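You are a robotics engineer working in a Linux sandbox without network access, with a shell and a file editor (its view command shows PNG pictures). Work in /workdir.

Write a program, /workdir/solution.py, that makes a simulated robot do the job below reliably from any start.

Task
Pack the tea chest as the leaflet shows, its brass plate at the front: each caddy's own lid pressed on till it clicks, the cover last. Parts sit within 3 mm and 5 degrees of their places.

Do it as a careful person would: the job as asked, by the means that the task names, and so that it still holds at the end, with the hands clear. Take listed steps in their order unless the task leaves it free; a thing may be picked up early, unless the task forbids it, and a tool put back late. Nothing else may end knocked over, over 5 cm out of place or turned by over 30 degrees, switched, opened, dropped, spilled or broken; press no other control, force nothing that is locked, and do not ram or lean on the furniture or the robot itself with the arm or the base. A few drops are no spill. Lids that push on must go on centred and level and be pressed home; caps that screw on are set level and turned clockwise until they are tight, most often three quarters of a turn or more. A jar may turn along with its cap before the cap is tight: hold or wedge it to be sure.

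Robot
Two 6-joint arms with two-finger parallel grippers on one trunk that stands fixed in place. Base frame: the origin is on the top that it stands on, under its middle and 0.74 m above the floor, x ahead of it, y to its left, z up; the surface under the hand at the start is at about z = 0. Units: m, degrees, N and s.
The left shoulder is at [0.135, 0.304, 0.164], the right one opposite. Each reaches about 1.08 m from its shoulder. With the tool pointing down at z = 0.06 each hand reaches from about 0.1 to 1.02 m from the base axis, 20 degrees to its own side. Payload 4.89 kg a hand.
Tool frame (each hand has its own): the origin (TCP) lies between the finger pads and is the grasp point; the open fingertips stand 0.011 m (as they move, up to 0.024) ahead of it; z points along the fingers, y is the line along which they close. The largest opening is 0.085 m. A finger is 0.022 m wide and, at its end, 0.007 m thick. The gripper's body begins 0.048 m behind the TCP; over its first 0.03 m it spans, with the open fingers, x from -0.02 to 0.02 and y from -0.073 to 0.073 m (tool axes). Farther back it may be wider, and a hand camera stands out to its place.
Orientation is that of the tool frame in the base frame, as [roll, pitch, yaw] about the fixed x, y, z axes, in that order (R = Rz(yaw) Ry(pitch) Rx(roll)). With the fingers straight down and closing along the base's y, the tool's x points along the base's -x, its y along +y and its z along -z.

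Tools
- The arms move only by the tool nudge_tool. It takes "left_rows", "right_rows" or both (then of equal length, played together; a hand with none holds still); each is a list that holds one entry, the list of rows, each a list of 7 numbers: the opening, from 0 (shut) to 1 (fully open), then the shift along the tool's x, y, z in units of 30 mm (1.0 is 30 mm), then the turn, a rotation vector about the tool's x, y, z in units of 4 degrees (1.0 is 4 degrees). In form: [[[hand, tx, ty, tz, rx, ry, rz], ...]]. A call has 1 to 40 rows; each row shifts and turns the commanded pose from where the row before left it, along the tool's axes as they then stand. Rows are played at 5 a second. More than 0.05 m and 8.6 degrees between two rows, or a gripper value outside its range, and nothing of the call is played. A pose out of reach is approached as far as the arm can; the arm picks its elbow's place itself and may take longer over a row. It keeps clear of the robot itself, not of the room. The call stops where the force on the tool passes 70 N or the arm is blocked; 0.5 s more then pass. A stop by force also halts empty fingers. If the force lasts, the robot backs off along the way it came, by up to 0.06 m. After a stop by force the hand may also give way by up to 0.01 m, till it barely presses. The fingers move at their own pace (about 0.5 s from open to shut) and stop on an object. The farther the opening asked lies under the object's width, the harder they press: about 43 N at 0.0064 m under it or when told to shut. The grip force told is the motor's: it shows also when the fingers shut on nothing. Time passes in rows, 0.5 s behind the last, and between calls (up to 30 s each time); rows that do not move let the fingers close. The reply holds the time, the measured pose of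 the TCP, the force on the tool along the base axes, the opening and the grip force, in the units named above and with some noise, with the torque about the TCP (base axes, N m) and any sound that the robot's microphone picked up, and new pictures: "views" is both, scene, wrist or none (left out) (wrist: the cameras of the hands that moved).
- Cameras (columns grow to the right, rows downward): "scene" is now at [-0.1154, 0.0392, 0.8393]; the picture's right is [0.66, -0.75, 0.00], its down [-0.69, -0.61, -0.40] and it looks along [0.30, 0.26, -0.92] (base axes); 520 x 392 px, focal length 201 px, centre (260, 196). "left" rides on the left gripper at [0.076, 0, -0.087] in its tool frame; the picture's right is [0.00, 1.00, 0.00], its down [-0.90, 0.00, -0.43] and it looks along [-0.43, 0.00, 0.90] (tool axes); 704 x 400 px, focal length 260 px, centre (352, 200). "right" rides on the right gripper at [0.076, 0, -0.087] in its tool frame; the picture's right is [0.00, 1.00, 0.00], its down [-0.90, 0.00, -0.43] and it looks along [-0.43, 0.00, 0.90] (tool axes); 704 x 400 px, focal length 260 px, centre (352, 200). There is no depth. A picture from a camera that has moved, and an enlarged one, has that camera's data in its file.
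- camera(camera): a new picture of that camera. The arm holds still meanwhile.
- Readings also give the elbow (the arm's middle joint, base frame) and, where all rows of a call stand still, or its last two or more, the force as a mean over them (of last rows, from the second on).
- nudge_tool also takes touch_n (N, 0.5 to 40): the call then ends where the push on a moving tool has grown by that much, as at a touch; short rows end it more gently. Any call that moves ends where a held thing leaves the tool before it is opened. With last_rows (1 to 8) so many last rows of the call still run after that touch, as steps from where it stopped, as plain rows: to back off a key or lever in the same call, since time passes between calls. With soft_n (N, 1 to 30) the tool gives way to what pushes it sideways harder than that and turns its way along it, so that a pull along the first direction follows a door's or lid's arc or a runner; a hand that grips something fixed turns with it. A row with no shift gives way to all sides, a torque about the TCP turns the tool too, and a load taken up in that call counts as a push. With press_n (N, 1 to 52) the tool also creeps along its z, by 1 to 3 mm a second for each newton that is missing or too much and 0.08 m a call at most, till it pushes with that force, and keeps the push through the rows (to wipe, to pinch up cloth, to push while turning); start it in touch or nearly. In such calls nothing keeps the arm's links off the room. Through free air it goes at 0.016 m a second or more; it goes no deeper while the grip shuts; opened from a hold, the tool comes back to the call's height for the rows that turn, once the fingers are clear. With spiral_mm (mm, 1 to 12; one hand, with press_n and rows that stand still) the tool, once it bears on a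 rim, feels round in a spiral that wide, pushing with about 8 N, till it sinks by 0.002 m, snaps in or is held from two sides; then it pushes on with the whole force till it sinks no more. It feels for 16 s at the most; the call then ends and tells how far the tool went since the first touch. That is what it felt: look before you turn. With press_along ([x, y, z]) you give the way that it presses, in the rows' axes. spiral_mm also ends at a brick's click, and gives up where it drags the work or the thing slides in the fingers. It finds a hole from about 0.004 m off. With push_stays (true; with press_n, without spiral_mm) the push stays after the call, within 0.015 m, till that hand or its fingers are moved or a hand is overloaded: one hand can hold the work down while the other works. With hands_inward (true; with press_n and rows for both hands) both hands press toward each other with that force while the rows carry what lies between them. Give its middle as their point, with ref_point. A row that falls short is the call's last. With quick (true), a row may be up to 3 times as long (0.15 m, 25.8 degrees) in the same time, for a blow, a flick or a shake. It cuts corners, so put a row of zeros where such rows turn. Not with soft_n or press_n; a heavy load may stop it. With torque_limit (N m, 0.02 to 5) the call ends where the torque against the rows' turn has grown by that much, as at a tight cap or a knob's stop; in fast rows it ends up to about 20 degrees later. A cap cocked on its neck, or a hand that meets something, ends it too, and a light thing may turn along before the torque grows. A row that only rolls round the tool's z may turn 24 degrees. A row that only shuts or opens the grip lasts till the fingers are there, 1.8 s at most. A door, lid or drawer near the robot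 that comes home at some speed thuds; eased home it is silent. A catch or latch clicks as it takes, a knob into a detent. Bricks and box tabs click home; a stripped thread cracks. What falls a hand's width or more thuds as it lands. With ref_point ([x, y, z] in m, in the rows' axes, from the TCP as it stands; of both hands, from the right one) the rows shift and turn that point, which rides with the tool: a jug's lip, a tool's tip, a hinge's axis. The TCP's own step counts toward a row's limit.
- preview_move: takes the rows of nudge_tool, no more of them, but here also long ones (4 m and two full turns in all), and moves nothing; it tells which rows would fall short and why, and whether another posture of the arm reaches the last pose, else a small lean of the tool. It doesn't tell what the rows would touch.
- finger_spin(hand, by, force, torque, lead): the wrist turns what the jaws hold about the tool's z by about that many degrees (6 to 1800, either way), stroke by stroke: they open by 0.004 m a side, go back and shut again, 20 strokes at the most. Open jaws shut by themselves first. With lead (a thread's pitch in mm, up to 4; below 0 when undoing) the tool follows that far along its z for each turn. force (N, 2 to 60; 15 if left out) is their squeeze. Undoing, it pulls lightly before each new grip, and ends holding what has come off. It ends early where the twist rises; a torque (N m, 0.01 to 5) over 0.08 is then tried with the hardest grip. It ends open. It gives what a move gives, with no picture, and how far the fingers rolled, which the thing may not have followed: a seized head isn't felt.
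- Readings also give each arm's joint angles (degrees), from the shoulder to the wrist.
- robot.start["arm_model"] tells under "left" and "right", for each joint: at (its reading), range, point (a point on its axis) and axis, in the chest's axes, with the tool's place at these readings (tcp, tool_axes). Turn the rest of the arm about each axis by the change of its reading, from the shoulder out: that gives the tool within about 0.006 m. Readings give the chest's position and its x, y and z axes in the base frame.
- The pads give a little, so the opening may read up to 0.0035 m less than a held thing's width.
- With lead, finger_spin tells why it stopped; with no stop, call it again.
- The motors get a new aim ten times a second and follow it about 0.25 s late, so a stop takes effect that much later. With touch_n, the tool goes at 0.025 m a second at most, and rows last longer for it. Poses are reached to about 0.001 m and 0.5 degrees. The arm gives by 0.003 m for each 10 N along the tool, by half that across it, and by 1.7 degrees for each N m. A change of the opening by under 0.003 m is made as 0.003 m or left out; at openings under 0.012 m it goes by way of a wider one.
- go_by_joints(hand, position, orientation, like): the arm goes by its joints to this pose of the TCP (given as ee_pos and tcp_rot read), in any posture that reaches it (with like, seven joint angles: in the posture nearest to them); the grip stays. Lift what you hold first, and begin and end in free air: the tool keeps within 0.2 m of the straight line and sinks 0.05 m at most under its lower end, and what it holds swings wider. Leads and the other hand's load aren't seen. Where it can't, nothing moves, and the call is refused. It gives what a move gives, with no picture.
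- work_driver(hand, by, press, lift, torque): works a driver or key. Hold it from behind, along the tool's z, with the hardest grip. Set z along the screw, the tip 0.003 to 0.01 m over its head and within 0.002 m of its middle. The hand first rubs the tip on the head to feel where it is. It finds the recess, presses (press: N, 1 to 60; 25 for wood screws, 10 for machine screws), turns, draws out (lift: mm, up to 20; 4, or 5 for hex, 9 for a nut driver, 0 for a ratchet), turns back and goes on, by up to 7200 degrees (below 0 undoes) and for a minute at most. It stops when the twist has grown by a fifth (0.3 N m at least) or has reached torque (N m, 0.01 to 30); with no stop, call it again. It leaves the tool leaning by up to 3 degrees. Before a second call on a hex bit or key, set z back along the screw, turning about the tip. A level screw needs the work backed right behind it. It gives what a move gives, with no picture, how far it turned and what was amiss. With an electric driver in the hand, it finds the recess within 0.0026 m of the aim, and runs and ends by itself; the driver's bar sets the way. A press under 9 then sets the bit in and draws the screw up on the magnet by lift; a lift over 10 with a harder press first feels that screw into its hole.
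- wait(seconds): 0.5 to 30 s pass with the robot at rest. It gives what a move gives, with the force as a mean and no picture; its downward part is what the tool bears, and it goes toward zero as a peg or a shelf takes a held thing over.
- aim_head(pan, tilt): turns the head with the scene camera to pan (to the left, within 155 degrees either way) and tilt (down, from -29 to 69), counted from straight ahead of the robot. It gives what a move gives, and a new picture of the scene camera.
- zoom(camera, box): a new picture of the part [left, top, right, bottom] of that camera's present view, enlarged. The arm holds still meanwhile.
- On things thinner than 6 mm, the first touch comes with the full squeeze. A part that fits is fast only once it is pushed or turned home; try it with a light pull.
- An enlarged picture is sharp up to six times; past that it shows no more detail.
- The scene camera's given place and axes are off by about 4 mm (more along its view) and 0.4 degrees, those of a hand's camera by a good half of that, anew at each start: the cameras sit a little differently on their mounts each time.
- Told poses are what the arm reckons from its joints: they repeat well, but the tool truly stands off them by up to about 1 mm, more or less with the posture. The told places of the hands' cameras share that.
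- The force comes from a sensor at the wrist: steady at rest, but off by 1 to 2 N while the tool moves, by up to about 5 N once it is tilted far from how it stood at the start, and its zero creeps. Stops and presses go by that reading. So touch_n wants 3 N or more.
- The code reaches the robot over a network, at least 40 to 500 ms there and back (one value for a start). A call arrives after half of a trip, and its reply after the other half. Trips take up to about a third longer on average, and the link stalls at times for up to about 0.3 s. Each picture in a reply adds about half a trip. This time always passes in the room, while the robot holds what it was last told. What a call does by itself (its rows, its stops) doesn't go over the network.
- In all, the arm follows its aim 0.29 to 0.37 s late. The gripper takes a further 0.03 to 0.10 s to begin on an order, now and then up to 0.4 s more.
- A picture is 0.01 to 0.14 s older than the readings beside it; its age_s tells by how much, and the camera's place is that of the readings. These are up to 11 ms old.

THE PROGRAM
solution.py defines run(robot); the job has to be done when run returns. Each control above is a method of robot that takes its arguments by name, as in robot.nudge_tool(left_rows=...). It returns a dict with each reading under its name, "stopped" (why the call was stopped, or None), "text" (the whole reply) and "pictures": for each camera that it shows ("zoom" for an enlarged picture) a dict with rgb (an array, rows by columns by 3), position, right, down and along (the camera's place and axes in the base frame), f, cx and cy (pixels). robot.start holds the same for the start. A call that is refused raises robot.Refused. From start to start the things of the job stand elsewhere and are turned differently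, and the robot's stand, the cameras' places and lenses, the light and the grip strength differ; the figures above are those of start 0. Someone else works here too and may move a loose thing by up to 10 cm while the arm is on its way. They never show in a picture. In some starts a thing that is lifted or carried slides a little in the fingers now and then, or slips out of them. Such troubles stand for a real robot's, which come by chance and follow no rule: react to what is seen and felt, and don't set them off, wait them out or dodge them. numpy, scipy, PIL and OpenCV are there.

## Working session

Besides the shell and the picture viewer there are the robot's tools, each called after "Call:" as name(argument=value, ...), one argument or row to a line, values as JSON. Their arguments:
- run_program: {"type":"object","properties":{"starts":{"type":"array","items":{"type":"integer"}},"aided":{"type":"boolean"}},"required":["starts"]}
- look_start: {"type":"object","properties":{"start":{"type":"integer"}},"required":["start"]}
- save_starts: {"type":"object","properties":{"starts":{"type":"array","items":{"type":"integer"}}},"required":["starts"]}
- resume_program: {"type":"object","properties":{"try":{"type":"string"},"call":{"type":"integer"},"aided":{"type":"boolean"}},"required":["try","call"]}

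Start 0 reads:
time: 0.0
left_ee_pos: [0.5337, 0.5656, 0.2741]
left_tcp_rot: [-179.9, 0.0, 180.0]
left_wrist_force: [0.0, 0.0, 0.0]
left_wrist_torque: [0.0, 0.0, 0.0]
left_finger_gap: 0.0852
left_grasp_force: 0.0
left_joint angles: [-32.8, -1.1, 0.0, 101.8, 100.7, 90.0, -32.8]
left_elbow: [0.057, 0.41, 0.5891]
right_ee_pos: [0.4736, 0.0326, 0.2688]
right_tcp_rot: [-179.9, 0.0, -180.0]
right_wrist_force: [0.0, 0.0, 0.0]
right_wrist_torque: [0.0, 0.0, 0.0]
right_finger_gap: 0.0852
right_grasp_force: 0.0
right_joint angles: [35.0, 15.2, 0.0, 84.0, 99.2, 90.0, 35.0]
right_elbow: [0.1471, -0.3499, 0.574]
chest position: [0.0001, -0.0001, 0.1639]
chest axes: [[1.0, 0.0, 0.0], [0.0, 1.0, 0.0], [0.0, 0.0, 1.0]]
head pan, tilt: [41.3, 66.5]
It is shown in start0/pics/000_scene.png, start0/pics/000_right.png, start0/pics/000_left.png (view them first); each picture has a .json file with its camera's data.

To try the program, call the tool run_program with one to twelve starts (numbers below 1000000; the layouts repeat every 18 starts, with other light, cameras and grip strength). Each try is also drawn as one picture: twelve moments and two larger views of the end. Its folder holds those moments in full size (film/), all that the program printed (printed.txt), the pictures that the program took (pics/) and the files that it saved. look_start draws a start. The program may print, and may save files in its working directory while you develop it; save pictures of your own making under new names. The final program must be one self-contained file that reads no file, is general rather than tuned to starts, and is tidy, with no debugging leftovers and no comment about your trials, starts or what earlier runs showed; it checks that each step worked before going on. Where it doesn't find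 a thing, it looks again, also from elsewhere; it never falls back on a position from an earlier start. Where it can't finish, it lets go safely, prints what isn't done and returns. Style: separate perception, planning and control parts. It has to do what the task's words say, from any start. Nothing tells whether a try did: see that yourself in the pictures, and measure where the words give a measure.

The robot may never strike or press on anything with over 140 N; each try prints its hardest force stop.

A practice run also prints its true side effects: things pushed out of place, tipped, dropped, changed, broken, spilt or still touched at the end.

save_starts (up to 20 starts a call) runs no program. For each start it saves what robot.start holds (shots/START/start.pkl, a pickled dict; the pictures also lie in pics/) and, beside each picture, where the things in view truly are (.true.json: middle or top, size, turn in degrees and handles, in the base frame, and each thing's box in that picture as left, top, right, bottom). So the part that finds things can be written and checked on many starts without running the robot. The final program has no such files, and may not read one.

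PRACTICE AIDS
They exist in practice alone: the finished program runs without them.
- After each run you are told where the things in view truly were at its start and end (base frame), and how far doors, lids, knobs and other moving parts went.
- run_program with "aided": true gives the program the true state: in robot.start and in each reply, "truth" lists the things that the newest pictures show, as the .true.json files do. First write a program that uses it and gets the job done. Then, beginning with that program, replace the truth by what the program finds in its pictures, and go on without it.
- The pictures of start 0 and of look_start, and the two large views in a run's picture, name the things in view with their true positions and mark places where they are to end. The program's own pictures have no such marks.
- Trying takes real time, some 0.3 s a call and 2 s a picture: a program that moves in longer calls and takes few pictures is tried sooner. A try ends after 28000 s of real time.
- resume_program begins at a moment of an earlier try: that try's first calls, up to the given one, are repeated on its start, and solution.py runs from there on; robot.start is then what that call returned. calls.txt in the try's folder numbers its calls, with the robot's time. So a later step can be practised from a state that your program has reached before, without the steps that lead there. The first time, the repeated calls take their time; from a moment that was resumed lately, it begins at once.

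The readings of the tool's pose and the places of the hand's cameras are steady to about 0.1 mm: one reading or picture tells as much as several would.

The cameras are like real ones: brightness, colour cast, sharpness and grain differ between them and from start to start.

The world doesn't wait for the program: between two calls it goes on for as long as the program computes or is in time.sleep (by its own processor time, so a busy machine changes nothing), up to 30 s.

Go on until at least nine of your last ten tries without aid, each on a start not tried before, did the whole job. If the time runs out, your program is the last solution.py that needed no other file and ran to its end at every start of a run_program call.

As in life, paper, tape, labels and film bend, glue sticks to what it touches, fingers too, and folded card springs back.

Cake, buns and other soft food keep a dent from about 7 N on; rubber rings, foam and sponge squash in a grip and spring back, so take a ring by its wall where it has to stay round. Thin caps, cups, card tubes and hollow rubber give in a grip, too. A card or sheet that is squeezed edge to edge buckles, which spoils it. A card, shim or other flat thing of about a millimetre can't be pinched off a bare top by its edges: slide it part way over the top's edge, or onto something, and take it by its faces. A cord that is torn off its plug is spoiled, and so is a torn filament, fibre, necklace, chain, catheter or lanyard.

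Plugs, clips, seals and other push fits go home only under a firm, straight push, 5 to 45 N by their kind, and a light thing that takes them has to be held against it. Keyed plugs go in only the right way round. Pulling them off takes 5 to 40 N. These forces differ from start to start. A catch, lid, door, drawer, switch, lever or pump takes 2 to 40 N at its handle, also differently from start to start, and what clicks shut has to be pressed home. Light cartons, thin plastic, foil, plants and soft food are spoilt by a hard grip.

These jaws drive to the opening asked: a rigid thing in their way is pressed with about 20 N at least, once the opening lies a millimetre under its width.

```bash
cd /workdir; ls -laR . | head -50; cat start0/pics/*.json; nproc; free -g; python3 -c "import cv2, numpy, scipy; print(cv2.__version__, numpy.__version__, scipy.__version__)"
```

```text
.:
total 16
drwxr-xr-x  4 agent agent 4096 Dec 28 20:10 .
drwxr-xr-x 22 root  root  4096 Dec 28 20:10 ..
drwxr-xr-x  2 agent agent 4096 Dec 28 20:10 pics
drwxr-xr-x  3 agent agent 4096 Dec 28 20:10 start0

./pics:
total 8
drwxr-xr-x 2 agent agent 4096 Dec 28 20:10 .
drwxr-xr-x 4 agent agent 4096 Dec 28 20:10 ..

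./start0:
total 12
drwxr-xr-x 3 agent agent 4096 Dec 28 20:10 .
drwxr-xr-x 4 agent agent 4096 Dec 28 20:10 ..
drwxr-xr-x 2 agent agent 4096 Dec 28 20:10 pics

./start0/pics:
total 1128
drwxr-xr-x 2 agent agent   4096 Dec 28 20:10 .
drwxr-xr-x 3 agent agent   4096 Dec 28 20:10 ..
-rw-r--r-- 1 agent agent    195 Jan  1  1970 000_left.json
-rw-r--r-- 1 agent agent 426155 Jan  1  1970 000_left.png
-rw-r--r-- 1 agent agent    190 Jan  1  1970 000_right.json
-rw-r--r-- 1 agent agent 388679 Jan  1  1970 000_right.png
-rw-r--r-- 1 agent agent    195 Jan  1  1970 000_scene.json
-rw-r--r-- 1 agent agent 313025 Jan  1  1970 000_scene.png
{"position": [0.4584, 0.5648, 0.3619], "right": [0.0007, 1.0, 0.0004], "down": [0.9027, -0.0008, 0.4303], "along": [0.4303, 0.0001, -0.9027], "f": 260.3, "cx": 352.0, "cy": 200.0, "age_s": 0.046}{"position": [0.3986, 0.0322, 0.356], "right": [0.0003, 1.0, 0.0004], "down": [0.9028, -0.0005, 0.43], "along": [0.43, 0.0001, -0.9028], "f": 260.3, "cx": 352.0, "cy": 200.0, "age_s": 0.029}{"position": [-0.1154, 0.0392, 0.8393], "right": [0.66, -0.7513, 0.0], "down": [-0.689, -0.6053, -0.3988], "along": [0.2996, 0.2632, -0.9171], "f": 200.9, "cx": 260.0, "cy": 196.0, "age_s": 0.04}2
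               total        used        free      shared  buff/cache   available
Mem:               3           0           3           0           0           3
Swap:              0           0           0
4.12.0 2.3.5 1.16.1
```

View /workdir/start0/pics/000_scene.png

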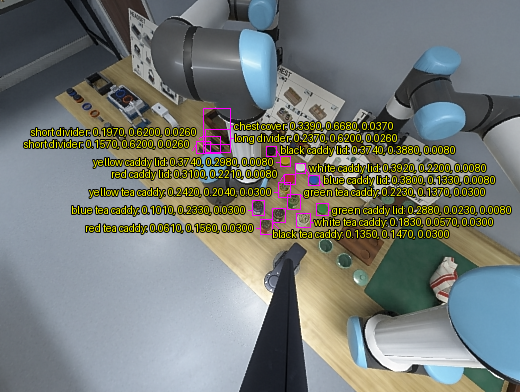

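View /workdir/start0/pics/000_right.png

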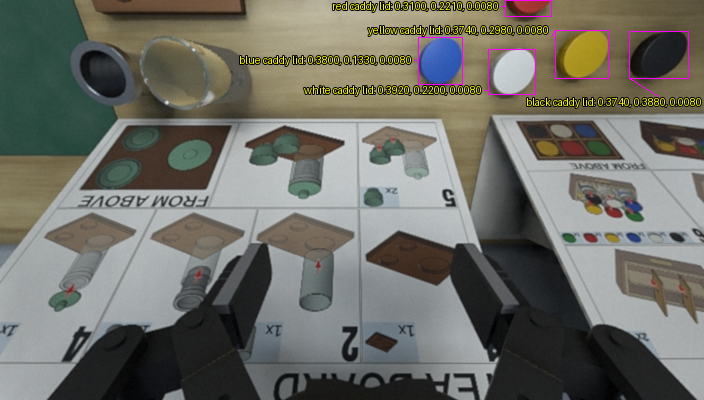

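View /workdir/start0/pics/000_left.png

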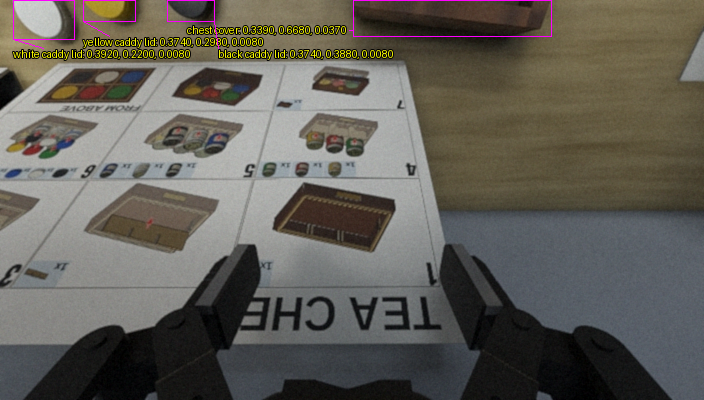

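Call:
save_starts(
  starts=[0,1,2,3,4,5,6,7,8,9,10,11,12,13,14,15,16,17],
)

```text
shots/0: start.pkl, pics/000_scene.true.json, pics/000_right.true.json, pics/000_left.true.json
shots/1: start.pkl, pics/000_scene.true.json, pics/000_right.true.json, pics/000_left.true.json
shots/2: start.pkl, pics/000_scene.true.json, pics/000_right.true.json, pics/000_left.true.json
shots/3: start.pkl, pics/000_scene.true.json, pics/000_right.true.json, pics/000_left.true.json
shots/4: start.pkl, pics/000_scene.true.json, pics/000_right.true.json, pics/000_left.true.json
shots/5: start.pkl, pics/000_scene.true.json, pics/000_right.true.json, pics/000_left.true.json
shots/6: start.pkl, pics/000_scene.true.json, pics/000_right.true.json, pics/000_left.true.json
shots/7: start.pkl, pics/000_scene.true.json, pics/000_right.true.json, pics/000_left.true.json
shots/8: start.pkl, pics/000_scene.true.json, pics/000_right.true.json, pics/000_left.true.json
shots/9: start.pkl, pics/000_scene.true.json, pics/000_right.true.json, pics/000_left.true.json
shots/10: start.pkl, pics/000_scene.true.json, pics/000_right.true.json, pics/000_left.true.json
shots/11: start.pkl, pics/000_scene.true.json, pics/000_right.true.json, pics/000_left.true.json
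shots/12: start.pkl, pics/000_scene.true.json, pics/000_right.true.json, pics/000_left.true.json
shots/13: start.pkl, pics/000_scene.true.json, pics/000_right.true.json, pics/000_left.true.json
shots/14: start.pkl, pics/000_scene.true.json, pics/000_right.true.json, pics/000_left.true.json
shots/15: start.pkl, pics/000_scene.true.json, pics/000_right.true.json, pics/000_left.true.json
shots/16: start.pkl, pics/000_scene.true.json, pics/000_right.true.json, pics/000_left.true.json
shots/17: start.pkl, pics/000_scene.true.json, pics/000_right.true.json, pics/000_left.true.json
```

Call:
look_start(
  start=1,
)

```text
time: 0.0
left_ee_pos: [0.3112, 0.7837, 0.2888]
left_tcp_rot: [180.0, 0.0, -180.0]
left_wrist_force: [0.0, 0.0, 0.0]
left_wrist_torque: [0.0, 0.0, 0.0]
left_finger_gap: 0.0851
left_grasp_force: 0.1
left_joint angles: [-73.0, -9.1, 0.0, 106.9, 97.8, 90.0, -73.0]
left_elbow: [0.0471, 0.354, 0.5839]
right_ee_pos: [0.5128, -0.2818, 0.2715]
right_tcp_rot: [-180.0, 0.0, -180.0]
right_wrist_force: [0.0, 0.0, 0.0]
right_wrist_torque: [0.0, 0.0, 0.0]
right_finger_gap: 0.0851
right_grasp_force: 0.0
right_joint angles: [0.5, -4.1, 0.0, 105.0, 100.9, 90.0, 0.5]
right_elbow: [0.0288, -0.4132, 0.588]
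chest position: [0.0, 0.0001, 0.164]
chest axes: [[1.0, 0.0, 0.0], [0.0, 1.0, 0.0], [0.0, 0.0, 1.0]]
head pan, tilt: [29.6, 58.5]
pictures: runs/002_start1/pics/000_scene.png, runs/002_start1/pics/000_right.png, runs/002_start1/pics/000_left.png
```

```bash
cd /workdir; ls shots/0 shots/0/pics; cat shots/0/pics/000_scene.true.json; echo; python3 -c "
import pickle
d=pickle.load(open('shots/0/start.pkl','rb'))
for k,v in d.items():
    if k=='pictures':
        for c,p in v.items(): print(c,{a:(b.shape if hasattr(b,'shape') else b) for a,b in p.items()})
    else: print(k,repr(v))
"
```

```text
shots/0:
pics
start.pkl

shots/0/pics:
000_left.json
000_left.png
000_left.true.json
000_right.json
000_right.png
000_right.true.json
000_scene.json
000_scene.png
000_scene.true.json
{"time_s": 0.0, "things": [{"name": "long divider", "centre": [0.237, 0.62, 0.026], "size": [0.169, 0.004, 0.044], "yaw": -90.0, "tilt": 0, "foot_top_z": [0.004, 0.048], "box": [205, 129, 230, 152]}, {"name": "short divider", "centre": [0.197, 0.62, 0.026], "size": [0.111, 0.004, 0.044], "yaw": -90.0, "tilt": 0, "foot_top_z": [0.004, 0.048], "box": [203, 136, 220, 153]}, {"name": "short divider", "centre": [0.157, 0.62, 0.026], "size": [0.111, 0.004, 0.044], "yaw": -90.0, "tilt": 0, "foot_top_z": [0.004, 0.048], "box": [196, 141, 210, 153]}, {"name": "green tea caddy", "centre": [0.223, 0.137, 0.03], "size": [0.048, 0.048, 0.06], "yaw": -2.0, "tilt": 0, "foot_top_z": [0.0, 0.06], "box": [287, 194, 300, 209]}, {"name": "red tea caddy", "centre": [0.061, 0.156, 0.03], "size": [0.048, 0.048, 0.06], "yaw": 16.0, "tilt": 0, "foot_top_z": [0.0, 0.06], "box": [260, 219, 272, 234]}, {"name": "yellow tea caddy", "centre": [0.242, 0.204, 0.03], "size": [0.048, 0.048, 0.06], "yaw": -90.0, "tilt": 0, "foot_top_z":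 [0.0, 0.06], "box": [278, 182, 290, 197]}, {"name": "blue tea caddy", "centre": [0.101, 0.233, 0.03], "size": [0.048, 0.048, 0.06], "yaw": -81.0, "tilt": 0, "foot_top_z": [0.0, 0.06], "box": [252, 200, 264, 215]}, {"name": "white tea caddy", "centre": [0.183, 0.057, 0.03], "size": [0.048, 0.048, 0.06], "yaw": -105.0, "tilt": 0, "foot_top_z": [0.0, 0.06], "box": [296, 213, 310, 227]}, {"name": "black tea caddy", "centre": [0.135, 0.147, 0.03], "size": [0.048, 0.048, 0.06], "yaw": -99.0, "tilt": 0, "foot_top_z": [0.0, 0.06], "box": [272, 208, 285, 222]}, {"name": "chest cover", "centre": [0.339, 0.668, 0.037], "size": [0.19, 0.132, 0.073], "yaw": -96.0, "tilt": 0, "foot_top_z": [0.0, 0.073], "box": [203, 108, 230, 144]}, {"name": "green caddy lid", "centre": [0.288, 0.023, 0.008], "size": [0.048, 0.048, 0.015], "yaw": -91.0, "tilt": 0, "foot_top_z": [0.0, 0.015], "box": [316, 203, 328, 215]}, {"name": "red caddy lid", "centre": [0.31, 0.221, 0.008], "size": [0.048, 0.048, 0.015], "yaw": -100.0, "tilt": 0, "foot_top_z": [0.0, 0.015], "box": [284, 174, 295, 184]}, {"name": "yellow caddy lid", "centre": [0.374, 0.298, 0.008], "size": [0.048, 0.048, 0.015], "yaw": -9.0, "tilt": 0, "foot_top_z": [0.0, 0.015], "box": [280, 156, 290, 166]}, {"name": "blue caddy lid", "centre": [0.38, 0.133, 0.008], "size": [0.048, 0.048, 0.015], "yaw": -95.0, "tilt": 0, "foot_top_z": [0.0, 0.015], "box": [308, 175, 319, 185]}, {"name": "white caddy lid", "centre": [0.392, 0.22, 0.008], "size": [0.048, 0.048, 0.015], "yaw": -87.0, "tilt": 0, "foot_top_z": [0.0, 0.015], "box": [295, 163, 305, 173]}, {"name": "black caddy lid", "centre": [0.374, 0.388, 0.008], "size": [0.048, 0.048, 0.015], "yaw": -83.0, "tilt": 0, "foot_top_z": [0.0, 0.015], "box": [266, 146, 276, 156]}]}
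stopped None
text 'time: 0.0\nleft_ee_pos: [0.5337, 0.5656, 0.2741]\nleft_tcp_rot: [-179.9, 0.0, 180.0]\nleft_wrist_force: [0.0, 0.0, 0.0]\nleft_wrist_torque: [0.0, 0.0, 0.0]\nleft_finger_gap: 0.0852\nleft_grasp_force: 0.0\nleft_joint angles: [-32.8, -1.1, 0.0, 101.8, 100.7, 90.0, -32.8]\nleft_elbow: [0.057, 0.41, 0.5891]\nright_ee_pos: [0.4736, 0.0326, 0.2688]\nright_tcp_rot: [-179.9, 0.0, -180.0]\nright_wrist_force: [0.0, 0.0, 0.0]\nright_wrist_torque: [0.0, 0.0, 0.0]\nright_finger_gap: 0.0852\nright_grasp_force: 0.0\nright_joint angles: [35.0, 15.2, 0.0, 84.0, 99.2, 90.0, 35.0]\nright_elbow: [0.1471, -0.3499, 0.574]\nchest position: [0.0001, -0.0001, 0.1639]\nchest axes: [[1.0, 0.0, 0.0], [0.0, 1.0, 0.0], [0.0, 0.0, 1.0]]\nhead pan, tilt: [41.3, 66.5]'
time 0.0
left_ee_pos [0.5337, 0.5656, 0.2741]
left_tcp_rot [-179.9, 0.0, 180.0]
left_wrist_force [0.0, 0.0, 0.0]
left_wrist_torque [0.0, 0.0, 0.0]
left_finger_gap 0.0852
left_grasp_force 0.0
left_joint angles [-32.8, -1.1, 0.0, 101.8, 100.7, 90.0, -32.8]
left_elbow [0.057, 0.41, 0.5891]
right_ee_pos [0.4736, 0.0326, 0.2688]
right_tcp_rot [-179.9, 0.0, -180.0]
right_wrist_force [0.0, 0.0, 0.0]
right_wrist_torque [0.0, 0.0, 0.0]
right_finger_gap 0.0852
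right_grasp_force 0.0
right_joint angles [35.0, 15.2, 0.0, 84.0, 99.2, 90.0, 35.0]
right_elbow [0.1471, -0.3499, 0.574]
chest position [0.0001, -0.0001, 0.1639]
chest axes [[1.0, 0.0, 0.0], [0.0, 1.0, 0.0], [0.0, 0.0, 1.0]]
head pan, tilt [41.3, 66.5]
scene {'position': (3,), 'right': (3,), 'down': (3,), 'along': (3,), 'f': 200.9, 'cx': 260.0, 'cy': 196.0, 'age_s': 0.04, 'rgb': (392, 520, 3)}
right {'position': (3,), 'right': (3,), 'down': (3,), 'along': (3,), 'f': 260.3, 'cx': 352.0, 'cy': 200.0, 'age_s': 0.029, 'rgb': (400, 704, 3)}
left {'position': (3,), 'right': (3,), 'down': (3,), 'along': (3,), 'f': 260.3, 'cx': 352.0, 'cy': 200.0, 'age_s': 0.046, 'rgb': (400, 704, 3)}
arm_model {'left': {'at': [-32.78, -1.08, 0.0, 101.76, 100.66, 89.95, -32.82], 'range': [[-170.0, 170.0], [-95.0, 112.0], [0.0, 0.0], [2.0, 164.0], [-66.0, 273.0], [-170.0, 170.0], [-175.0, 175.0]], 'point': [[0.06, 0.42, 0.0], [0.1347, 0.304, 0.0], [0.1347, 0.304, 0.0], [0.0571, 0.4098, 0.425], [0.381, 0.6184, 0.3523], [0.4497, 0.5116, 0.3523], [0.5338, 0.5656, 0.2523]], 'axis': [[0.0, 0.0, -1.0], [-0.5414, 0.8408, 0.0], [0.0, 0.0, 0.0], [-0.5414, 0.8408, 0.0], [0.5414, -0.8408, 0.0], [0.8408, 0.5414, -0.0004], [-0.0001, 0.0009, 1.0]], 'slides': [False, False, False, False, False, False, False], 'tcp': [0.5338, 0.5655, 0.1102], 'tool_axes': [[-1.0, 0.0007, -0.0001], [0.0007, 1.0, -0.0009], [0.0001, -0.0009, -1.0]]}, 'right': {'at': [34.95, 15.21, 0.0, 84.04, 99.2, 90.03, 34.96], 'range': [[-170.0, 170.0], [-95.0, 112.0], [0.0, 0.0], [2.0, 164.0], [-66.0, 273.0], [-170.0, 170.0], [-175.0, 175.0]], 'point': [[0.06, -0.42, 0.0], [-0.0191, -0.3069, 0.0], [-0.0191, -0.3069, 0.0], [0.1474, -0.3504, 0.4101], [0.4645, -0.1287, 0.3472], [0.3917, -0.0246, 0.3472], [0.4737, 0.0326, 0.2471]], 'axis': [[0.0, 0.0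, 1.0], [-0.5729, 0.8196, 0.0], [0.0, 0.0, 0.0], [-0.5729, 0.8196, 0.0], [0.5729, -0.8196, 0.0], [-0.8196, -0.5729, 0.0008], [-0.0003, -0.0009, -1.0]], 'slides': [False, False, False, False, False, False, False], 'tcp': [0.4736, 0.0325, 0.105], 'tool_axes': [[-1.0, 0.0001, 0.0003], [0.0001, 1.0, -0.0009], [-0.0003, -0.0009, -1.0]]}}
```

View /workdir/runs/002_start1/pics/000_scene.png

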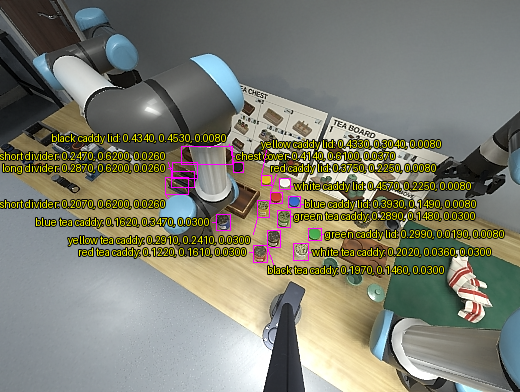

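```bash
cd /workdir; python3 -c "
import json,pickle,glob
for s in range(18):
    th={}
    for c in ['scene','left','right']:
        for t in json.load(open(f'shots/{s}/pics/000_{c}.true.json'))['things']:
            th[(t['name'],tuple(t['centre']))]=t
    d=pickle.load(open(f'shots/{s}/start.pkl','rb'))
    print('==',s,d['left_ee_pos'],d['right_ee_pos'],d['head pan, tilt'],d['pictures']['scene']['position'],d['pictures']['scene']['f'],d['pictures']['left']['f'],d['pictures']['right']['f'], d['chest position'])
    for k in sorted(th):
        t=th[k]
        if 'caddy' in t['name']: continue
        print('   ',t['name'],t['centre'],t['size'],t['yaw'],t['foot_top_z'], {a:b for a,b in t.items() if a not in ('name','centre','size','yaw','foot_top_z','box','tilt')})
    print('   ',[(t['name'].replace(' tea caddy','').replace(' caddy lid','L'),t['centre'][:2]) for k,t in sorted(th.items()) if 'caddy' in t['name']])
"
python3 -c "
from PIL import Image
ims=[Image.open(f'/workdir/shots/{s}/pics/000_scene.png') for s in range(18)]
for k in range(2):
    M=Image.new('RGB',(520*3,392*3))
    for i in range(9): M.paste(ims[k*9+i],(520*(i%3),392*(i//3)))
    M.save(f'/workdir/pics/scenes{k}.png')
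"
```

```text
== 0 [0.5337, 0.5656, 0.2741] [0.4736, 0.0326, 0.2688] [41.3, 66.5] [-0.1154  0.0392  0.8393] 200.9 260.3 260.3 [0.0001, -0.0001, 0.1639]
    chest cover [0.339, 0.668, 0.037] [0.19, 0.132, 0.073] -96.0 [0.0, 0.073] {}
    long divider [0.237, 0.62, 0.026] [0.169, 0.004, 0.044] -90.0 [0.004, 0.048] {}
    short divider [0.157, 0.62, 0.026] [0.111, 0.004, 0.044] -90.0 [0.004, 0.048] {}
    short divider [0.197, 0.62, 0.026] [0.111, 0.004, 0.044] -90.0 [0.004, 0.048] {}
    [('blackL', [0.374, 0.388]), ('black', [0.135, 0.147]), ('blueL', [0.38, 0.133]), ('blue', [0.101, 0.233]), ('greenL', [0.288, 0.023]), ('green', [0.223, 0.137]), ('redL', [0.31, 0.221]), ('red', [0.061, 0.156]), ('whiteL', [0.392, 0.22]), ('white', [0.183, 0.057]), ('yellowL', [0.374, 0.298]), ('yellow', [0.242, 0.204])]
== 1 [0.3112, 0.7837, 0.2888] [0.5128, -0.2818, 0.2715] [29.6, 58.5] [-0.1     0.0341  0.8482] 231.1 260.3 260.3 [0.0, 0.0001, 0.164]
    chest cover [0.414, 0.61, 0.037] [0.19, 0.132, 0.073] -95.0 [0.0, 0.073] {}
    long divider [0.287, 0.62, 0.026] [0.169, 0.004, 0.044] -90.0 [0.004, 0.048] {}
    short divider [0.207, 0.62, 0.026] [0.111, 0.004, 0.044] -90.0 [0.004, 0.048] {}
    short divider [0.247, 0.62, 0.026] [0.111, 0.004, 0.044] -90.0 [0.004, 0.048] {}
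    [('blackL', [0.434, 0.453]), ('black', [0.197, 0.146]), ('blueL', [0.393, 0.149]), ('blue', [0.162, 0.347]), ('greenL', [0.299, 0.019]), ('green', [0.289, 0.148]), ('redL', [0.375, 0.225]), ('red', [0.122, 0.161]), ('whiteL', [0.457, 0.225]), ('white', [0.202, 0.036]), ('yellowL', [0.433, 0.304]), ('yellow', [0.291, 0.241])]
== 2 [0.3723, 0.5149, 0.3187] [0.3831, 0.0646, 0.3038] [50.7, 65.0] [-0.1211  0.0474  0.8409] 227.5 260.3 260.3 [-0.0001, 0.0, 0.1638]
    chest cover [0.384, 0.649, 0.037] [0.19, 0.132, 0.073] -83.0 [0.0, 0.073] {}
    long divider [0.287, 0.62, 0.026] [0.169, 0.004, 0.044] -90.0 [0.004, 0.048] {}
    short divider [0.207, 0.62, 0.026] [0.111, 0.004, 0.044] -90.0 [0.004, 0.048] {}
    short divider [0.247, 0.62, 0.026] [0.111, 0.004, 0.044] -90.0 [0.004, 0.048] {}
    [('blackL', [0.408, 0.477]), ('black', [0.214, 0.139]), ('blueL', [0.397, 0.147]), ('blue', [0.209, 0.233]), ('greenL', [0.333, 0.067]), ('green', [0.294, 0.144]), ('redL', [0.36, 0.233]), ('red', [0.108, 0.195]), ('whiteL', [0.445, 0.223]), ('white', [0.227, 0.048]), ('yellowL', [0.429, 0.311]), ('yellow', [0.293, 0.239])]
== 3 [0.5599, 0.285, 0.2776] [0.5857, -0.2393, 0.2789] [-9.5, 66.1] [-0.101  -0.0099  0.8397] 209.3 260.3 260.3 [0.0001, 0.0001, 0.1639]
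    chest cover [0.394, 0.247, 0.037] [0.19, 0.132, 0.073] -82.0 [0.0, 0.073] {}
    long divider [0.287, 0.22, 0.026] [0.169, 0.004, 0.044] -90.0 [0.004, 0.048] {}
    short divider [0.207, 0.22, 0.026] [0.111, 0.004, 0.044] -90.0 [0.004, 0.048] {}
    short divider [0.247, 0.22, 0.026] [0.111, 0.004, 0.044] -90.0 [0.004, 0.048] {}
    [('blackL', [0.403, 0.06]), ('black', [0.206, -0.162]), ('blueL', [0.366, -0.298]), ('blue', [0.148, -0.084]), ('greenL', [0.356, -0.374]), ('green', [0.292, -0.246]), ('redL', [0.364, -0.178]), ('red', [0.114, -0.221]), ('whiteL', [0.442, -0.217]), ('white', [0.192, -0.337]), ('yellowL', [0.43, -0.1]), ('yellow', [0.293, -0.151])]
== 4 [0.6015, 0.2369, 0.3366] [0.5294, -0.187, 0.3073] [-9.2, 64.4] [-0.0989 -0.0099  0.8415] 241.4 260.3 260.3 [0.0001, -0.0001, 0.164]
    chest cover [0.4, 0.222, 0.037] [0.19, 0.132, 0.073] -92.0 [0.0, 0.073] {}
    long divider [0.287, 0.22, 0.026] [0.169, 0.004, 0.044] -90.0 [0.004, 0.048] {}
    short divider [0.207, 0.22, 0.026] [0.111, 0.004, 0.044] -90.0 [0.004, 0.048] {}
    short divider [0.247, 0.22, 0.026] [0.111, 0.004, 0.044] -90.0 [0.004, 0.048] {}
    [('blackL', [0.413, -0.015]), ('black', [0.2, -0.18]), ('blueL', [0.373, -0.271]), ('blue', [0.135, -0.069]), ('greenL', [0.456, -0.308]), ('green', [0.285, -0.24]), ('redL', [0.366, -0.166]), ('red', [0.141, -0.29]), ('whiteL', [0.435, -0.183]), ('white', [0.273, -0.34]), ('yellowL', [0.436, -0.112]), ('yellow', [0.285, -0.168])]
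== 5 [0.622, 0.2693, 0.3433] [0.5867, -0.255, 0.3202] [15.9, 58.2] [-0.0933  0.019   0.8486] 193.8 260.3 260.3 [-0.0, -0.0, 0.164]
    chest cover [0.383, 0.329, 0.037] [0.19, 0.132, 0.073] 93.0 [0.0, 0.073] {}
    long divider [0.287, 0.22, 0.026] [0.169, 0.004, 0.044] -90.0 [0.004, 0.048] {}
    short divider [0.207, 0.22, 0.026] [0.111, 0.004, 0.044] -90.0 [0.004, 0.048] {}
    short divider [0.247, 0.22, 0.026] [0.111, 0.004, 0.044] -90.0 [0.004, 0.048] {}
    [('blackL', [0.44, -0.007]), ('black', [0.196, -0.16]), ('blueL', [0.4, -0.269]), ('blue', [0.118, -0.109]), ('greenL', [0.367, -0.345]), ('green', [0.298, -0.258]), ('redL', [0.383, -0.182]), ('red', [0.119, -0.219]), ('whiteL', [0.447, -0.18]), ('white', [0.293, -0.344]), ('yellowL', [0.443, -0.1]), ('yellow', [0.282, -0.177])]
== 6 [0.5368, 0.1627, 0.268] [0.5285, -0.1884, 0.2751] [-8.0, 64.1] [-0.0983 -0.0087  0.8418] 212.1 260.3 260.3 [0.0001, -0.0001, 0.1641]
    chest cover [0.374, 0.201, 0.037] [0.19, 0.132, 0.073] -90.0 [0.0, 0.073] {}
    long divider [0.287, 0.22, 0.026] [0.169, 0.004, 0.044] -90.0 [0.004, 0.048] {}
    short divider [0.207, 0.22, 0.026] [0.111, 0.004, 0.044] -90.0 [0.004, 0.048] {}
    short divider [0.247, 0.22, 0.026] [0.111, 0.004, 0.044] -90.0 [0.004, 0.048] {}
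    [('blackL', [0.423, -0.02]), ('black', [0.167, -0.228]), ('blueL', [0.444, -0.254]), ('blue', [0.115, -0.113]), ('greenL', [0.396, -0.34]), ('green', [0.29, -0.244]), ('redL', [0.372, -0.176]), ('red', [0.067, -0.197]), ('whiteL', [0.447, -0.18]), ('white', [0.198, -0.363]), ('yellowL', [0.412, -0.1]), ('yellow', [0.281, -0.16])]
== 7 [0.3094, 0.7819, 0.2848] [0.4725, 0.0438, 0.3016] [48.7, 63.3] [-0.1179  0.0479  0.8419] 246.9 260.3 260.3 [0.0, 0.0001, 0.1641]
    chest cover [0.385, 0.643, 0.037] [0.19, 0.132, 0.073] -90.0 [0.0, 0.073] {}
    long divider [0.287, 0.67, 0.026] [0.169, 0.004, 0.044] -90.0 [0.004, 0.048] {}
    short divider [0.207, 0.67, 0.026] [0.111, 0.004, 0.044] -90.0 [0.004, 0.048] {}
    short divider [0.247, 0.67, 0.026] [0.111, 0.004, 0.044] -90.0 [0.004, 0.048] {}
    [('blackL', [0.405, 0.43]), ('black', [0.188, 0.172]), ('blueL', [0.392, 0.203]), ('blue', [0.156, 0.3]), ('greenL', [0.442, 0.133]), ('green', [0.302, 0.204]), ('redL', [0.375, 0.285]), ('red', [0.091, 0.168]), ('whiteL', [0.448, 0.271]), ('white', [0.266, 0.124]), ('yellowL', [0.408, 0.355]), ('yellow', [0.298, 0.285])]
== 8 [0.5222, 0.2948, 0.3118] [0.5482, -0.1182, 0.2612] [-4.9, 63.9] [-0.0976 -0.0053  0.8421] 264.8 260.3 260.3 [-0.0001, -0.0001, 0.164]
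    chest cover [0.436, 0.259, 0.037] [0.19, 0.132, 0.073] -93.0 [0.0, 0.073] {}
    long divider [0.337, 0.27, 0.026] [0.169, 0.004, 0.044] -90.0 [0.004, 0.048] {}
    short divider [0.257, 0.27, 0.026] [0.111, 0.004, 0.044] -90.0 [0.004, 0.048] {}
    short divider [0.297, 0.27, 0.026] [0.111, 0.004, 0.044] -90.0 [0.004, 0.048] {}
    [('blackL', [0.47, 0.088]), ('black', [0.248, -0.238]), ('blueL', [0.405, -0.207]), ('blue', [0.16, 0.001]), ('greenL', [0.488, -0.223]), ('green', [0.332, -0.21]), ('redL', [0.407, -0.119]), ('red', [0.135, -0.248]), ('whiteL', [0.476, -0.123]), ('white', [0.34, -0.317]), ('yellowL', [0.458, -0.054]), ('yellow', [0.334, -0.122])]
== 9 [0.2976, 0.7717, 0.2727] [0.3886, 0.0122, 0.3433] [46.4, 54.8] [-0.1096  0.0529  0.8529] 267.4 260.3 260.3 [0.0001, 0.0, 0.1641]
    chest cover [0.431, 0.669, 0.037] [0.19, 0.132, 0.073] -96.0 [0.0, 0.073] {}
    long divider [0.337, 0.67, 0.026] [0.169, 0.004, 0.044] -90.0 [0.004, 0.048] {}
    short divider [0.257, 0.67, 0.026] [0.111, 0.004, 0.044] -90.0 [0.004, 0.048] {}
    short divider [0.297, 0.67, 0.026] [0.111, 0.004, 0.044] -90.0 [0.004, 0.048] {}
    [('blackL', [0.45, 0.43]), ('black', [0.254, 0.2]), ('blueL', [0.431, 0.189]), ('blue', [0.21, 0.306]), ('greenL', [0.495, 0.105]), ('green', [0.337, 0.2]), ('redL', [0.429, 0.284]), ('red', [0.177, 0.161]), ('whiteL', [0.511, 0.242]), ('white', [0.276, 0.099]), ('yellowL', [0.449, 0.364]), ('yellow', [0.332, 0.289])]
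== 10 [0.6439, 0.3417, 0.2489] [0.5186, -0.2135, 0.3262] [-10.9, 64.2] [-0.0958 -0.0124  0.835 ] 195.4 260.3 260.3 [-0.0, 0.0, 0.1639]
    chest cover [0.389, 0.218, 0.037] [0.19, 0.132, 0.073] -85.0 [0.0, 0.073] {}
    long divider [0.287, 0.22, 0.026] [0.169, 0.004, 0.044] -90.0 [0.004, 0.048] {}
    short divider [0.207, 0.22, 0.026] [0.111, 0.004, 0.044] -90.0 [0.004, 0.048] {}
    short divider [0.247, 0.22, 0.026] [0.111, 0.004, 0.044] -90.0 [0.004, 0.048] {}
    [('blackL', [0.42, 0.04]), ('black', [0.211, -0.24]), ('blueL', [0.397, -0.259]), ('blue', [0.159, -0.075]), ('greenL', [0.367, -0.349]), ('green', [0.296, -0.259]), ('redL', [0.373, -0.179]), ('red', [0.075, -0.249]), ('whiteL', [0.447, -0.18]), ('white', [0.203, -0.335]), ('yellowL', [0.436, -0.107]), ('yellow', [0.28, -0.162])]
== 11 [0.5671, 0.3709, 0.26] [0.6375, -0.2157, 0.247] [-1.9, 62.0] [-0.0951 -0.0021  0.8442] 195.4 260.3 260.3 [0.0001, -0.0, 0.1639]
    chest cover [0.424, 0.285, 0.037] [0.19, 0.132, 0.073] -89.0 [0.0, 0.073] {}
    long divider [0.337, 0.27, 0.026] [0.169, 0.004, 0.044] -90.0 [0.004, 0.048] {}
    short divider [0.257, 0.27, 0.026] [0.111, 0.004, 0.044] -90.0 [0.004, 0.048] {}
    short divider [0.297, 0.27, 0.026] [0.111, 0.004, 0.044] -90.0 [0.004, 0.048] {}
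    [('blackL', [0.461, 0.08]), ('black', [0.197, -0.15]), ('blueL', [0.441, -0.228]), ('blue', [0.176, -0.071]), ('greenL', [0.422, -0.302]), ('green', [0.332, -0.205]), ('redL', [0.409, -0.129]), ('red', [0.143, -0.246]), ('whiteL', [0.478, -0.157]), ('white', [0.245, -0.295]), ('yellowL', [0.459, -0.039]), ('yellow', [0.34, -0.12])]
== 12 [0.4572, 0.326, 0.3314] [0.4662, -0.0898, 0.3462] [0.4, 63.6] [-9.700e-02  5.000e-04  8.425e-01] 203.0 260.3 260.3 [-0.0001, 0.0002, 0.1642]
    chest cover [0.435, 0.262, 0.037] [0.19, 0.132, 0.073] -95.0 [0.0, 0.073] {}
    long divider [0.337, 0.27, 0.026] [0.169, 0.004, 0.044] -90.0 [0.004, 0.048] {}
    short divider [0.257, 0.27, 0.026] [0.111, 0.004, 0.044] -90.0 [0.004, 0.048] {}
    short divider [0.297, 0.27, 0.026] [0.111, 0.004, 0.044] -90.0 [0.004, 0.048] {}
    [('blackL', [0.457, 0.056]), ('black', [0.243, -0.124]), ('blueL', [0.469, -0.214]), ('blue', [0.182, -0.013]), ('greenL', [0.431, -0.322]), ('green', [0.328, -0.194]), ('redL', [0.409, -0.13]), ('red', [0.151, -0.239]), ('whiteL', [0.484, -0.134]), ('white', [0.31, -0.308]), ('yellowL', [0.482, -0.055]), ('yellow', [0.342, -0.121])]
== 13 [0.2978, 0.7718, 0.2939] [0.4717, 0.0537, 0.2893] [46.7, 59.1] [-0.1132  0.0497  0.8476] 236.8 260.3 260.3 [-0.0001, -0.0, 0.1639]
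    chest cover [0.407, 0.68, 0.037] [0.19, 0.132, 0.073] -90.0 [0.0, 0.073] {}
    long divider [0.287, 0.67, 0.026] [0.169, 0.004, 0.044] -90.0 [0.004, 0.048] {}
    short divider [0.207, 0.67, 0.026] [0.111, 0.004, 0.044] -90.0 [0.004, 0.048] {}
    short divider [0.247, 0.67, 0.026] [0.111, 0.004, 0.044] -90.0 [0.004, 0.048] {}
    [('blackL', [0.404, 0.476]), ('black', [0.21, 0.181]), ('blueL', [0.429, 0.175]), ('blue', [0.207, 0.266]), ('greenL', [0.362, 0.125]), ('green', [0.297, 0.205]), ('redL', [0.372, 0.283]), ('red', [0.129, 0.237]), ('whiteL', [0.442, 0.279]), ('white', [0.214, 0.084]), ('yellowL', [0.417, 0.356]), ('yellow', [0.298, 0.293])]
== 14 [0.5765, 0.3262, 0.2655] [0.5212, -0.2066, 0.249] [1.6, 61.1] [-0.094   0.0018  0.8452] 263.6 260.3 260.3 [0.0, -0.0001, 0.1641]
    chest cover [0.447, 0.267, 0.037] [0.19, 0.132, 0.073] -78.0 [0.0, 0.073] {}
    long divider [0.337, 0.27, 0.026] [0.169, 0.004, 0.044] -90.0 [0.004, 0.048] {}
    short divider [0.257, 0.27, 0.026] [0.111, 0.004, 0.044] -90.0 [0.004, 0.048] {}
    short divider [0.297, 0.27, 0.026] [0.111, 0.004, 0.044] -90.0 [0.004, 0.048] {}
    [('blackL', [0.49, 0.033]), ('black', [0.207, -0.216]), ('blueL', [0.413, -0.11]), ('blue', [0.212, -0.099]), ('greenL', [0.505, -0.203]), ('green', [0.332, -0.2]), ('redL', [0.341, -0.127]), ('red', [0.26, -0.316]), ('whiteL', [0.422, -0.206]), ('white', [0.343, -0.295]), ('yellowL', [0.492, -0.042]), ('yellow', [0.218, -0.007])]
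== 15 [0.5005, 0.2526, 0.3035] [0.5447, -0.1342, 0.2556] [-8.2, 59.8] [-0.0932 -0.0096  0.8468] 199.9 260.3 260.3 [0.0002, -0.0001, 0.164]
    chest cover [0.433, 0.262, 0.037] [0.19, 0.132, 0.073] -86.0 [0.0, 0.073] {}
    long divider [0.337, 0.27, 0.026] [0.169, 0.004, 0.044] -90.0 [0.004, 0.048] {}
    short divider [0.257, 0.27, 0.026] [0.111, 0.004, 0.044] -90.0 [0.004, 0.048] {}
    short divider [0.297, 0.27, 0.026] [0.111, 0.004, 0.044] -90.0 [0.004, 0.048] {}
    [('blackL', [0.493, 0.087]), ('black', [0.147, -0.066]), ('blueL', [0.426, -0.191]), ('blue', [0.225, -0.125]), ('greenL', [0.454, -0.277]), ('green', [0.347, -0.2]), ('redL', [0.406, -0.117]), ('red', [0.25, -0.319]), ('whiteL', [0.502, -0.162]), ('white', [0.34, -0.282]), ('yellowL', [0.498, -0.046]), ('yellow', [0.336, -0.11])]
== 16 [0.5247, 0.1987, 0.2721] [0.5299, -0.1846, 0.2632] [-9.9, 64.4] [-0.099  -0.0106  0.8415] 207.0 260.3 260.3 [-0.0001, -0.0, 0.1639]
    chest cover [0.376, 0.217, 0.037] [0.19, 0.132, 0.073] -92.0 [0.0, 0.073] {}
    long divider [0.287, 0.22, 0.026] [0.169, 0.004, 0.044] -90.0 [0.004, 0.048] {}
    short divider [0.207, 0.22, 0.026] [0.111, 0.004, 0.044] -90.0 [0.004, 0.048] {}
    short divider [0.247, 0.22, 0.026] [0.111, 0.004, 0.044] -90.0 [0.004, 0.048] {}
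    [('blackL', [0.424, -0.028]), ('black', [0.18, -0.153]), ('blueL', [0.367, -0.25]), ('blue', [0.128, -0.082]), ('greenL', [0.444, -0.28]), ('green', [0.299, -0.256]), ('redL', [0.38, -0.17]), ('red', [0.094, -0.239]), ('whiteL', [0.448, -0.177]), ('white', [0.254, -0.344]), ('yellowL', [0.45, -0.096]), ('yellow', [0.291, -0.187])]
== 17 [0.6194, 0.2369, 0.2847] [0.6163, -0.2113, 0.2482] [-5.1, 59.0] [-0.0919 -0.0061  0.8476] 205.3 260.3 260.3 [0.0001, 0.0001, 0.1641]
    chest cover [0.409, 0.239, 0.037] [0.19, 0.132, 0.073] -94.0 [0.0, 0.073] {}
    long divider [0.287, 0.22, 0.026] [0.169, 0.004, 0.044] -90.0 [0.004, 0.048] {}
    short divider [0.207, 0.22, 0.026] [0.111, 0.004, 0.044] -90.0 [0.004, 0.048] {}
    short divider [0.247, 0.22, 0.026] [0.111, 0.004, 0.044] -90.0 [0.004, 0.048] {}
    [('blackL', [0.458, 0.013]), ('black', [0.137, -0.152]), ('blueL', [0.411, -0.263]), ('blue', [0.119, -0.056]), ('greenL', [0.4, -0.36]), ('green', [0.301, -0.261]), ('redL', [0.367, -0.175]), ('red', [0.205, -0.319]), ('whiteL', [0.445, -0.19]), ('white', [0.275, -0.372]), ('yellowL', [0.405, -0.103]), ('yellow', [0.292, -0.153])]
```

View /workdir/pics/scenes0.png

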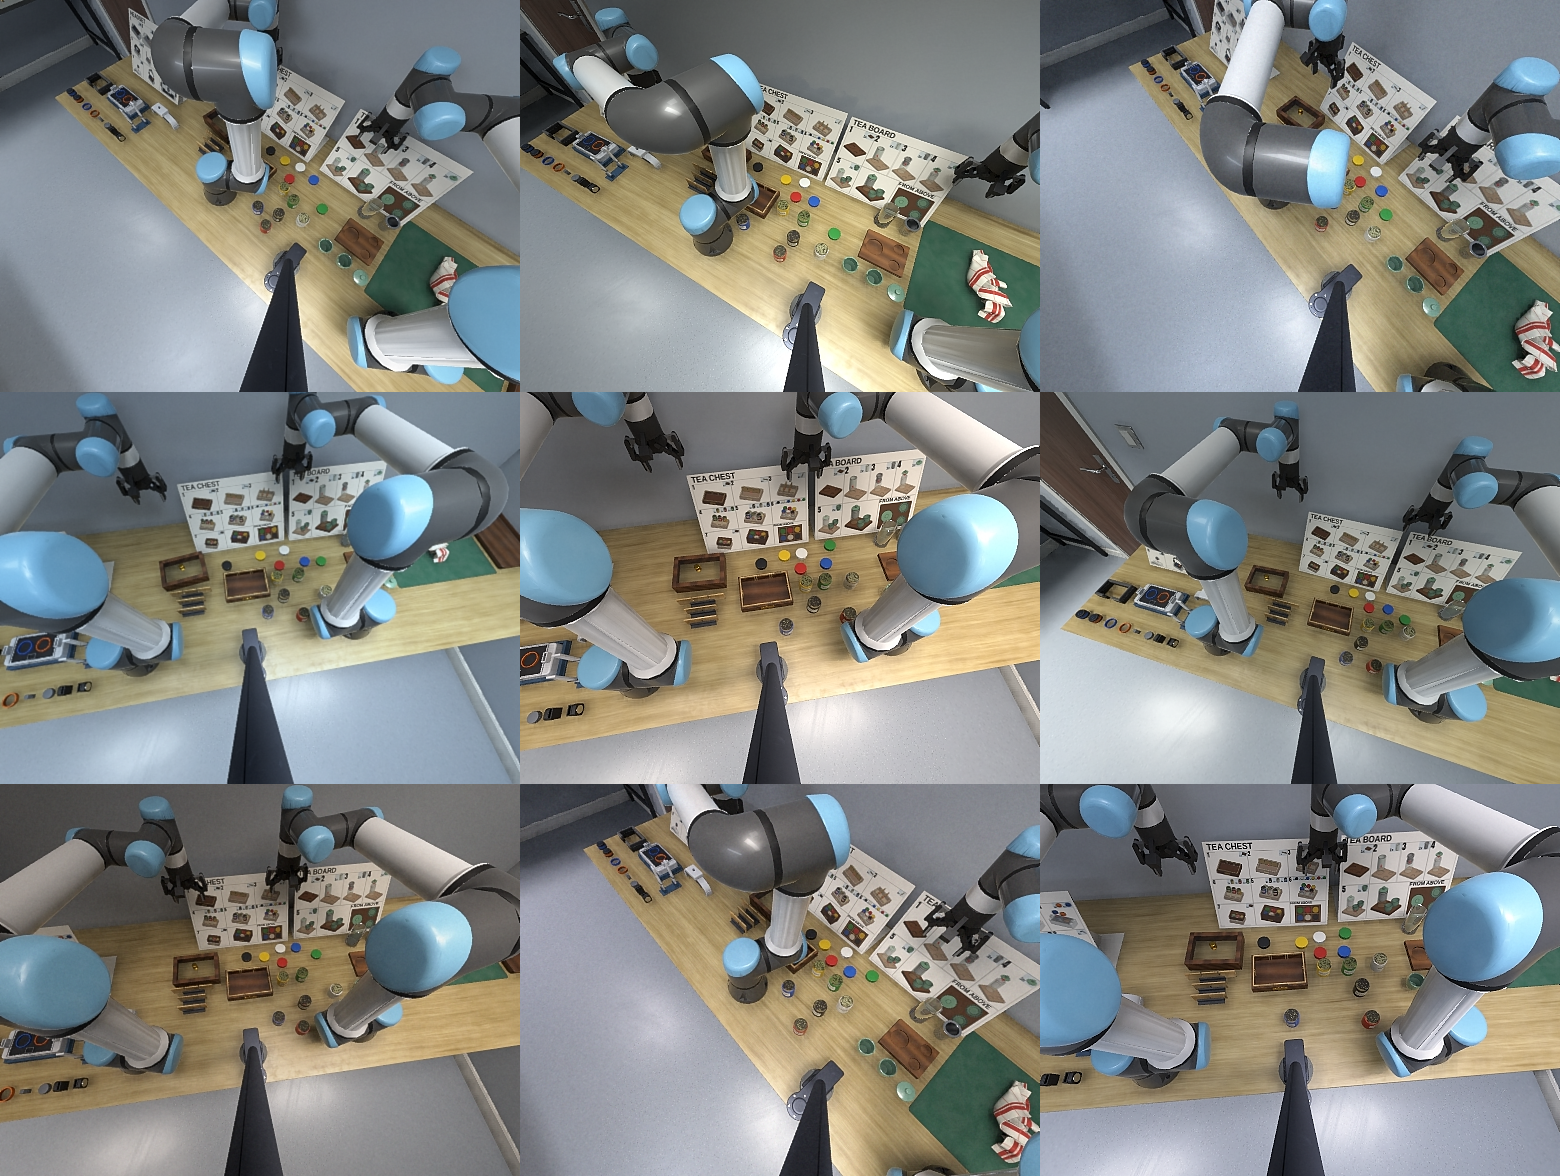

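```bash
cd /workdir; cat > solution.py <<'EOF'
import numpy as np
from PIL import Image
def run(robot):
    print([a for a in dir(robot) if not a.startswith('_')])
    p=robot.start['pictures']['scene']
    def z(name,box):
        r=robot.zoom(camera='scene',box=box)
        q=r['pictures']['zoom']
        print(name,q['rgb'].shape,q['f'],q['cx'],q['cy'],r['time'])
        Image.fromarray(q['rgb']).save(name+'.png')
    z('leaf',[165,68,295,166])
    z('leaf_a',[165,70,252,135])
    z('leaf_b',[210,70,297,135])
    z('leaf_c',[165,102,252,167])
    z('leaf_d',[210,102,297,167])
    z('chest',[205,165,292,230])
    z('cover',[140,150,227,215])
    z('div',[140,185,227,250])
    z('cad',[250,150,350,250])
    if 'truth' in robot.start: print(robot.start['truth'])
EOF
```

```text
(no output)
```

Call:
run_program(
  starts=[4],
  aided=true,
)

```text
start 4: the program crashed; ended at 1 s after 1 calls; force stops 0; side effects: none; picture: runs/003_start4/film.png
truly, at the start (base frame, m): long divider middle [0.287, 0.22, 0.026], turned -90.0 degrees; short divider middle [0.247, 0.22, 0.026], turned -90.0 degrees; short divider middle [0.207, 0.22, 0.026], turned -90.0 degrees; green tea caddy middle [0.285, -0.24, 0.03], turned -86.0 degrees; red tea caddy middle [0.141, -0.29, 0.03], turned -101.0 degrees; yellow tea caddy middle [0.285, -0.168, 0.03], turned -99.0 degrees; blue tea caddy middle [0.135, -0.069, 0.03], turned -78.0 degrees; white tea caddy middle [0.273, -0.34, 0.03], turned -104.0 degrees; black tea caddy middle [0.2, -0.18, 0.03], turned -121.0 degrees; chest cover middle [0.4, 0.222, 0.037], turned -92.0 degrees; green caddy lid middle [0.456, -0.308, 0.008], turned -89.0 degrees; red caddy lid middle [0.366, -0.166, 0.008],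 turned -91.0 degrees; yellow caddy lid middle [0.436, -0.112, 0.008], turned -81.0 degrees; blue caddy lid middle [0.373, -0.271, 0.008], turned -87.0 degrees; white caddy lid middle [0.435, -0.183, 0.008], turned -99.0 degrees; black caddy lid middle [0.413, -0.015, 0.008], turned -71.0 degrees
truly, at the end (base frame, m): long divider middle [0.287, 0.22, 0.026], turned -90.0 degrees; short divider middle [0.247, 0.22, 0.026], turned -90.0 degrees; short divider middle [0.207, 0.22, 0.026], turned -90.0 degrees; green tea caddy middle [0.285, -0.24, 0.03], turned -86.0 degrees; red tea caddy middle [0.141, -0.29, 0.03], turned -101.0 degrees; yellow tea caddy middle [0.285, -0.168, 0.03], turned -99.0 degrees; blue tea caddy middle [0.135, -0.069, 0.03], turned -78.0 degrees; white tea caddy middle [0.273, -0.34, 0.03], turned -104.0 degrees; black tea caddy middle [0.2, -0.18, 0.03], turned -121.0 degrees; chest cover middle [0.4, 0.222, 0.037], turned -92.0 degrees; green caddy lid middle [0.456, -0.308, 0.008], turned -89.0 degrees; red caddy lid middle [0.366, -0.166, 0.008], turned -91.0 degrees; yellow caddy lid middle [0.436, -0.112, 0.008], turned -81.0 degrees; blue caddy lid middle [0.373, -0.271, 0.008], turned -87.0 degrees; white caddy lid middle [0.435, -0.183, 0.008], turned -99.0 degrees; black caddy lid middle [0.413, -0.015, 0.008], turned -71.0 degrees
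['Refused', 'start']
Traceback (most recent call last):
  File "solution.py", line 11, in run
    z('leaf',[165,68,295,166])
    ~^^^^^^^^^^^^^^^^^^^^^^^^^
  File "solution.py", line 9, in z
    print(name,q['rgb'].shape,q['f'],q['cx'],q['cy'],r['time'])
                                                     ~^^^^^^^^
KeyError: 'time'
```

```bash
cd /workdir; sed -i "s/,r\['time'\])/)/" solution.py; sed -i "/if 'truth'/d" solution.py; ls runs/003_start4 runs/003_start4/pics
```

```text
runs/003_start4:
calls.txt
film
film.png
pics
printed.txt
solution.py

runs/003_start4/pics:
000_left.json
000_left.png
000_right.json
000_right.png
000_scene.json
000_scene.png
001_zoom.json
001_zoom.png
```

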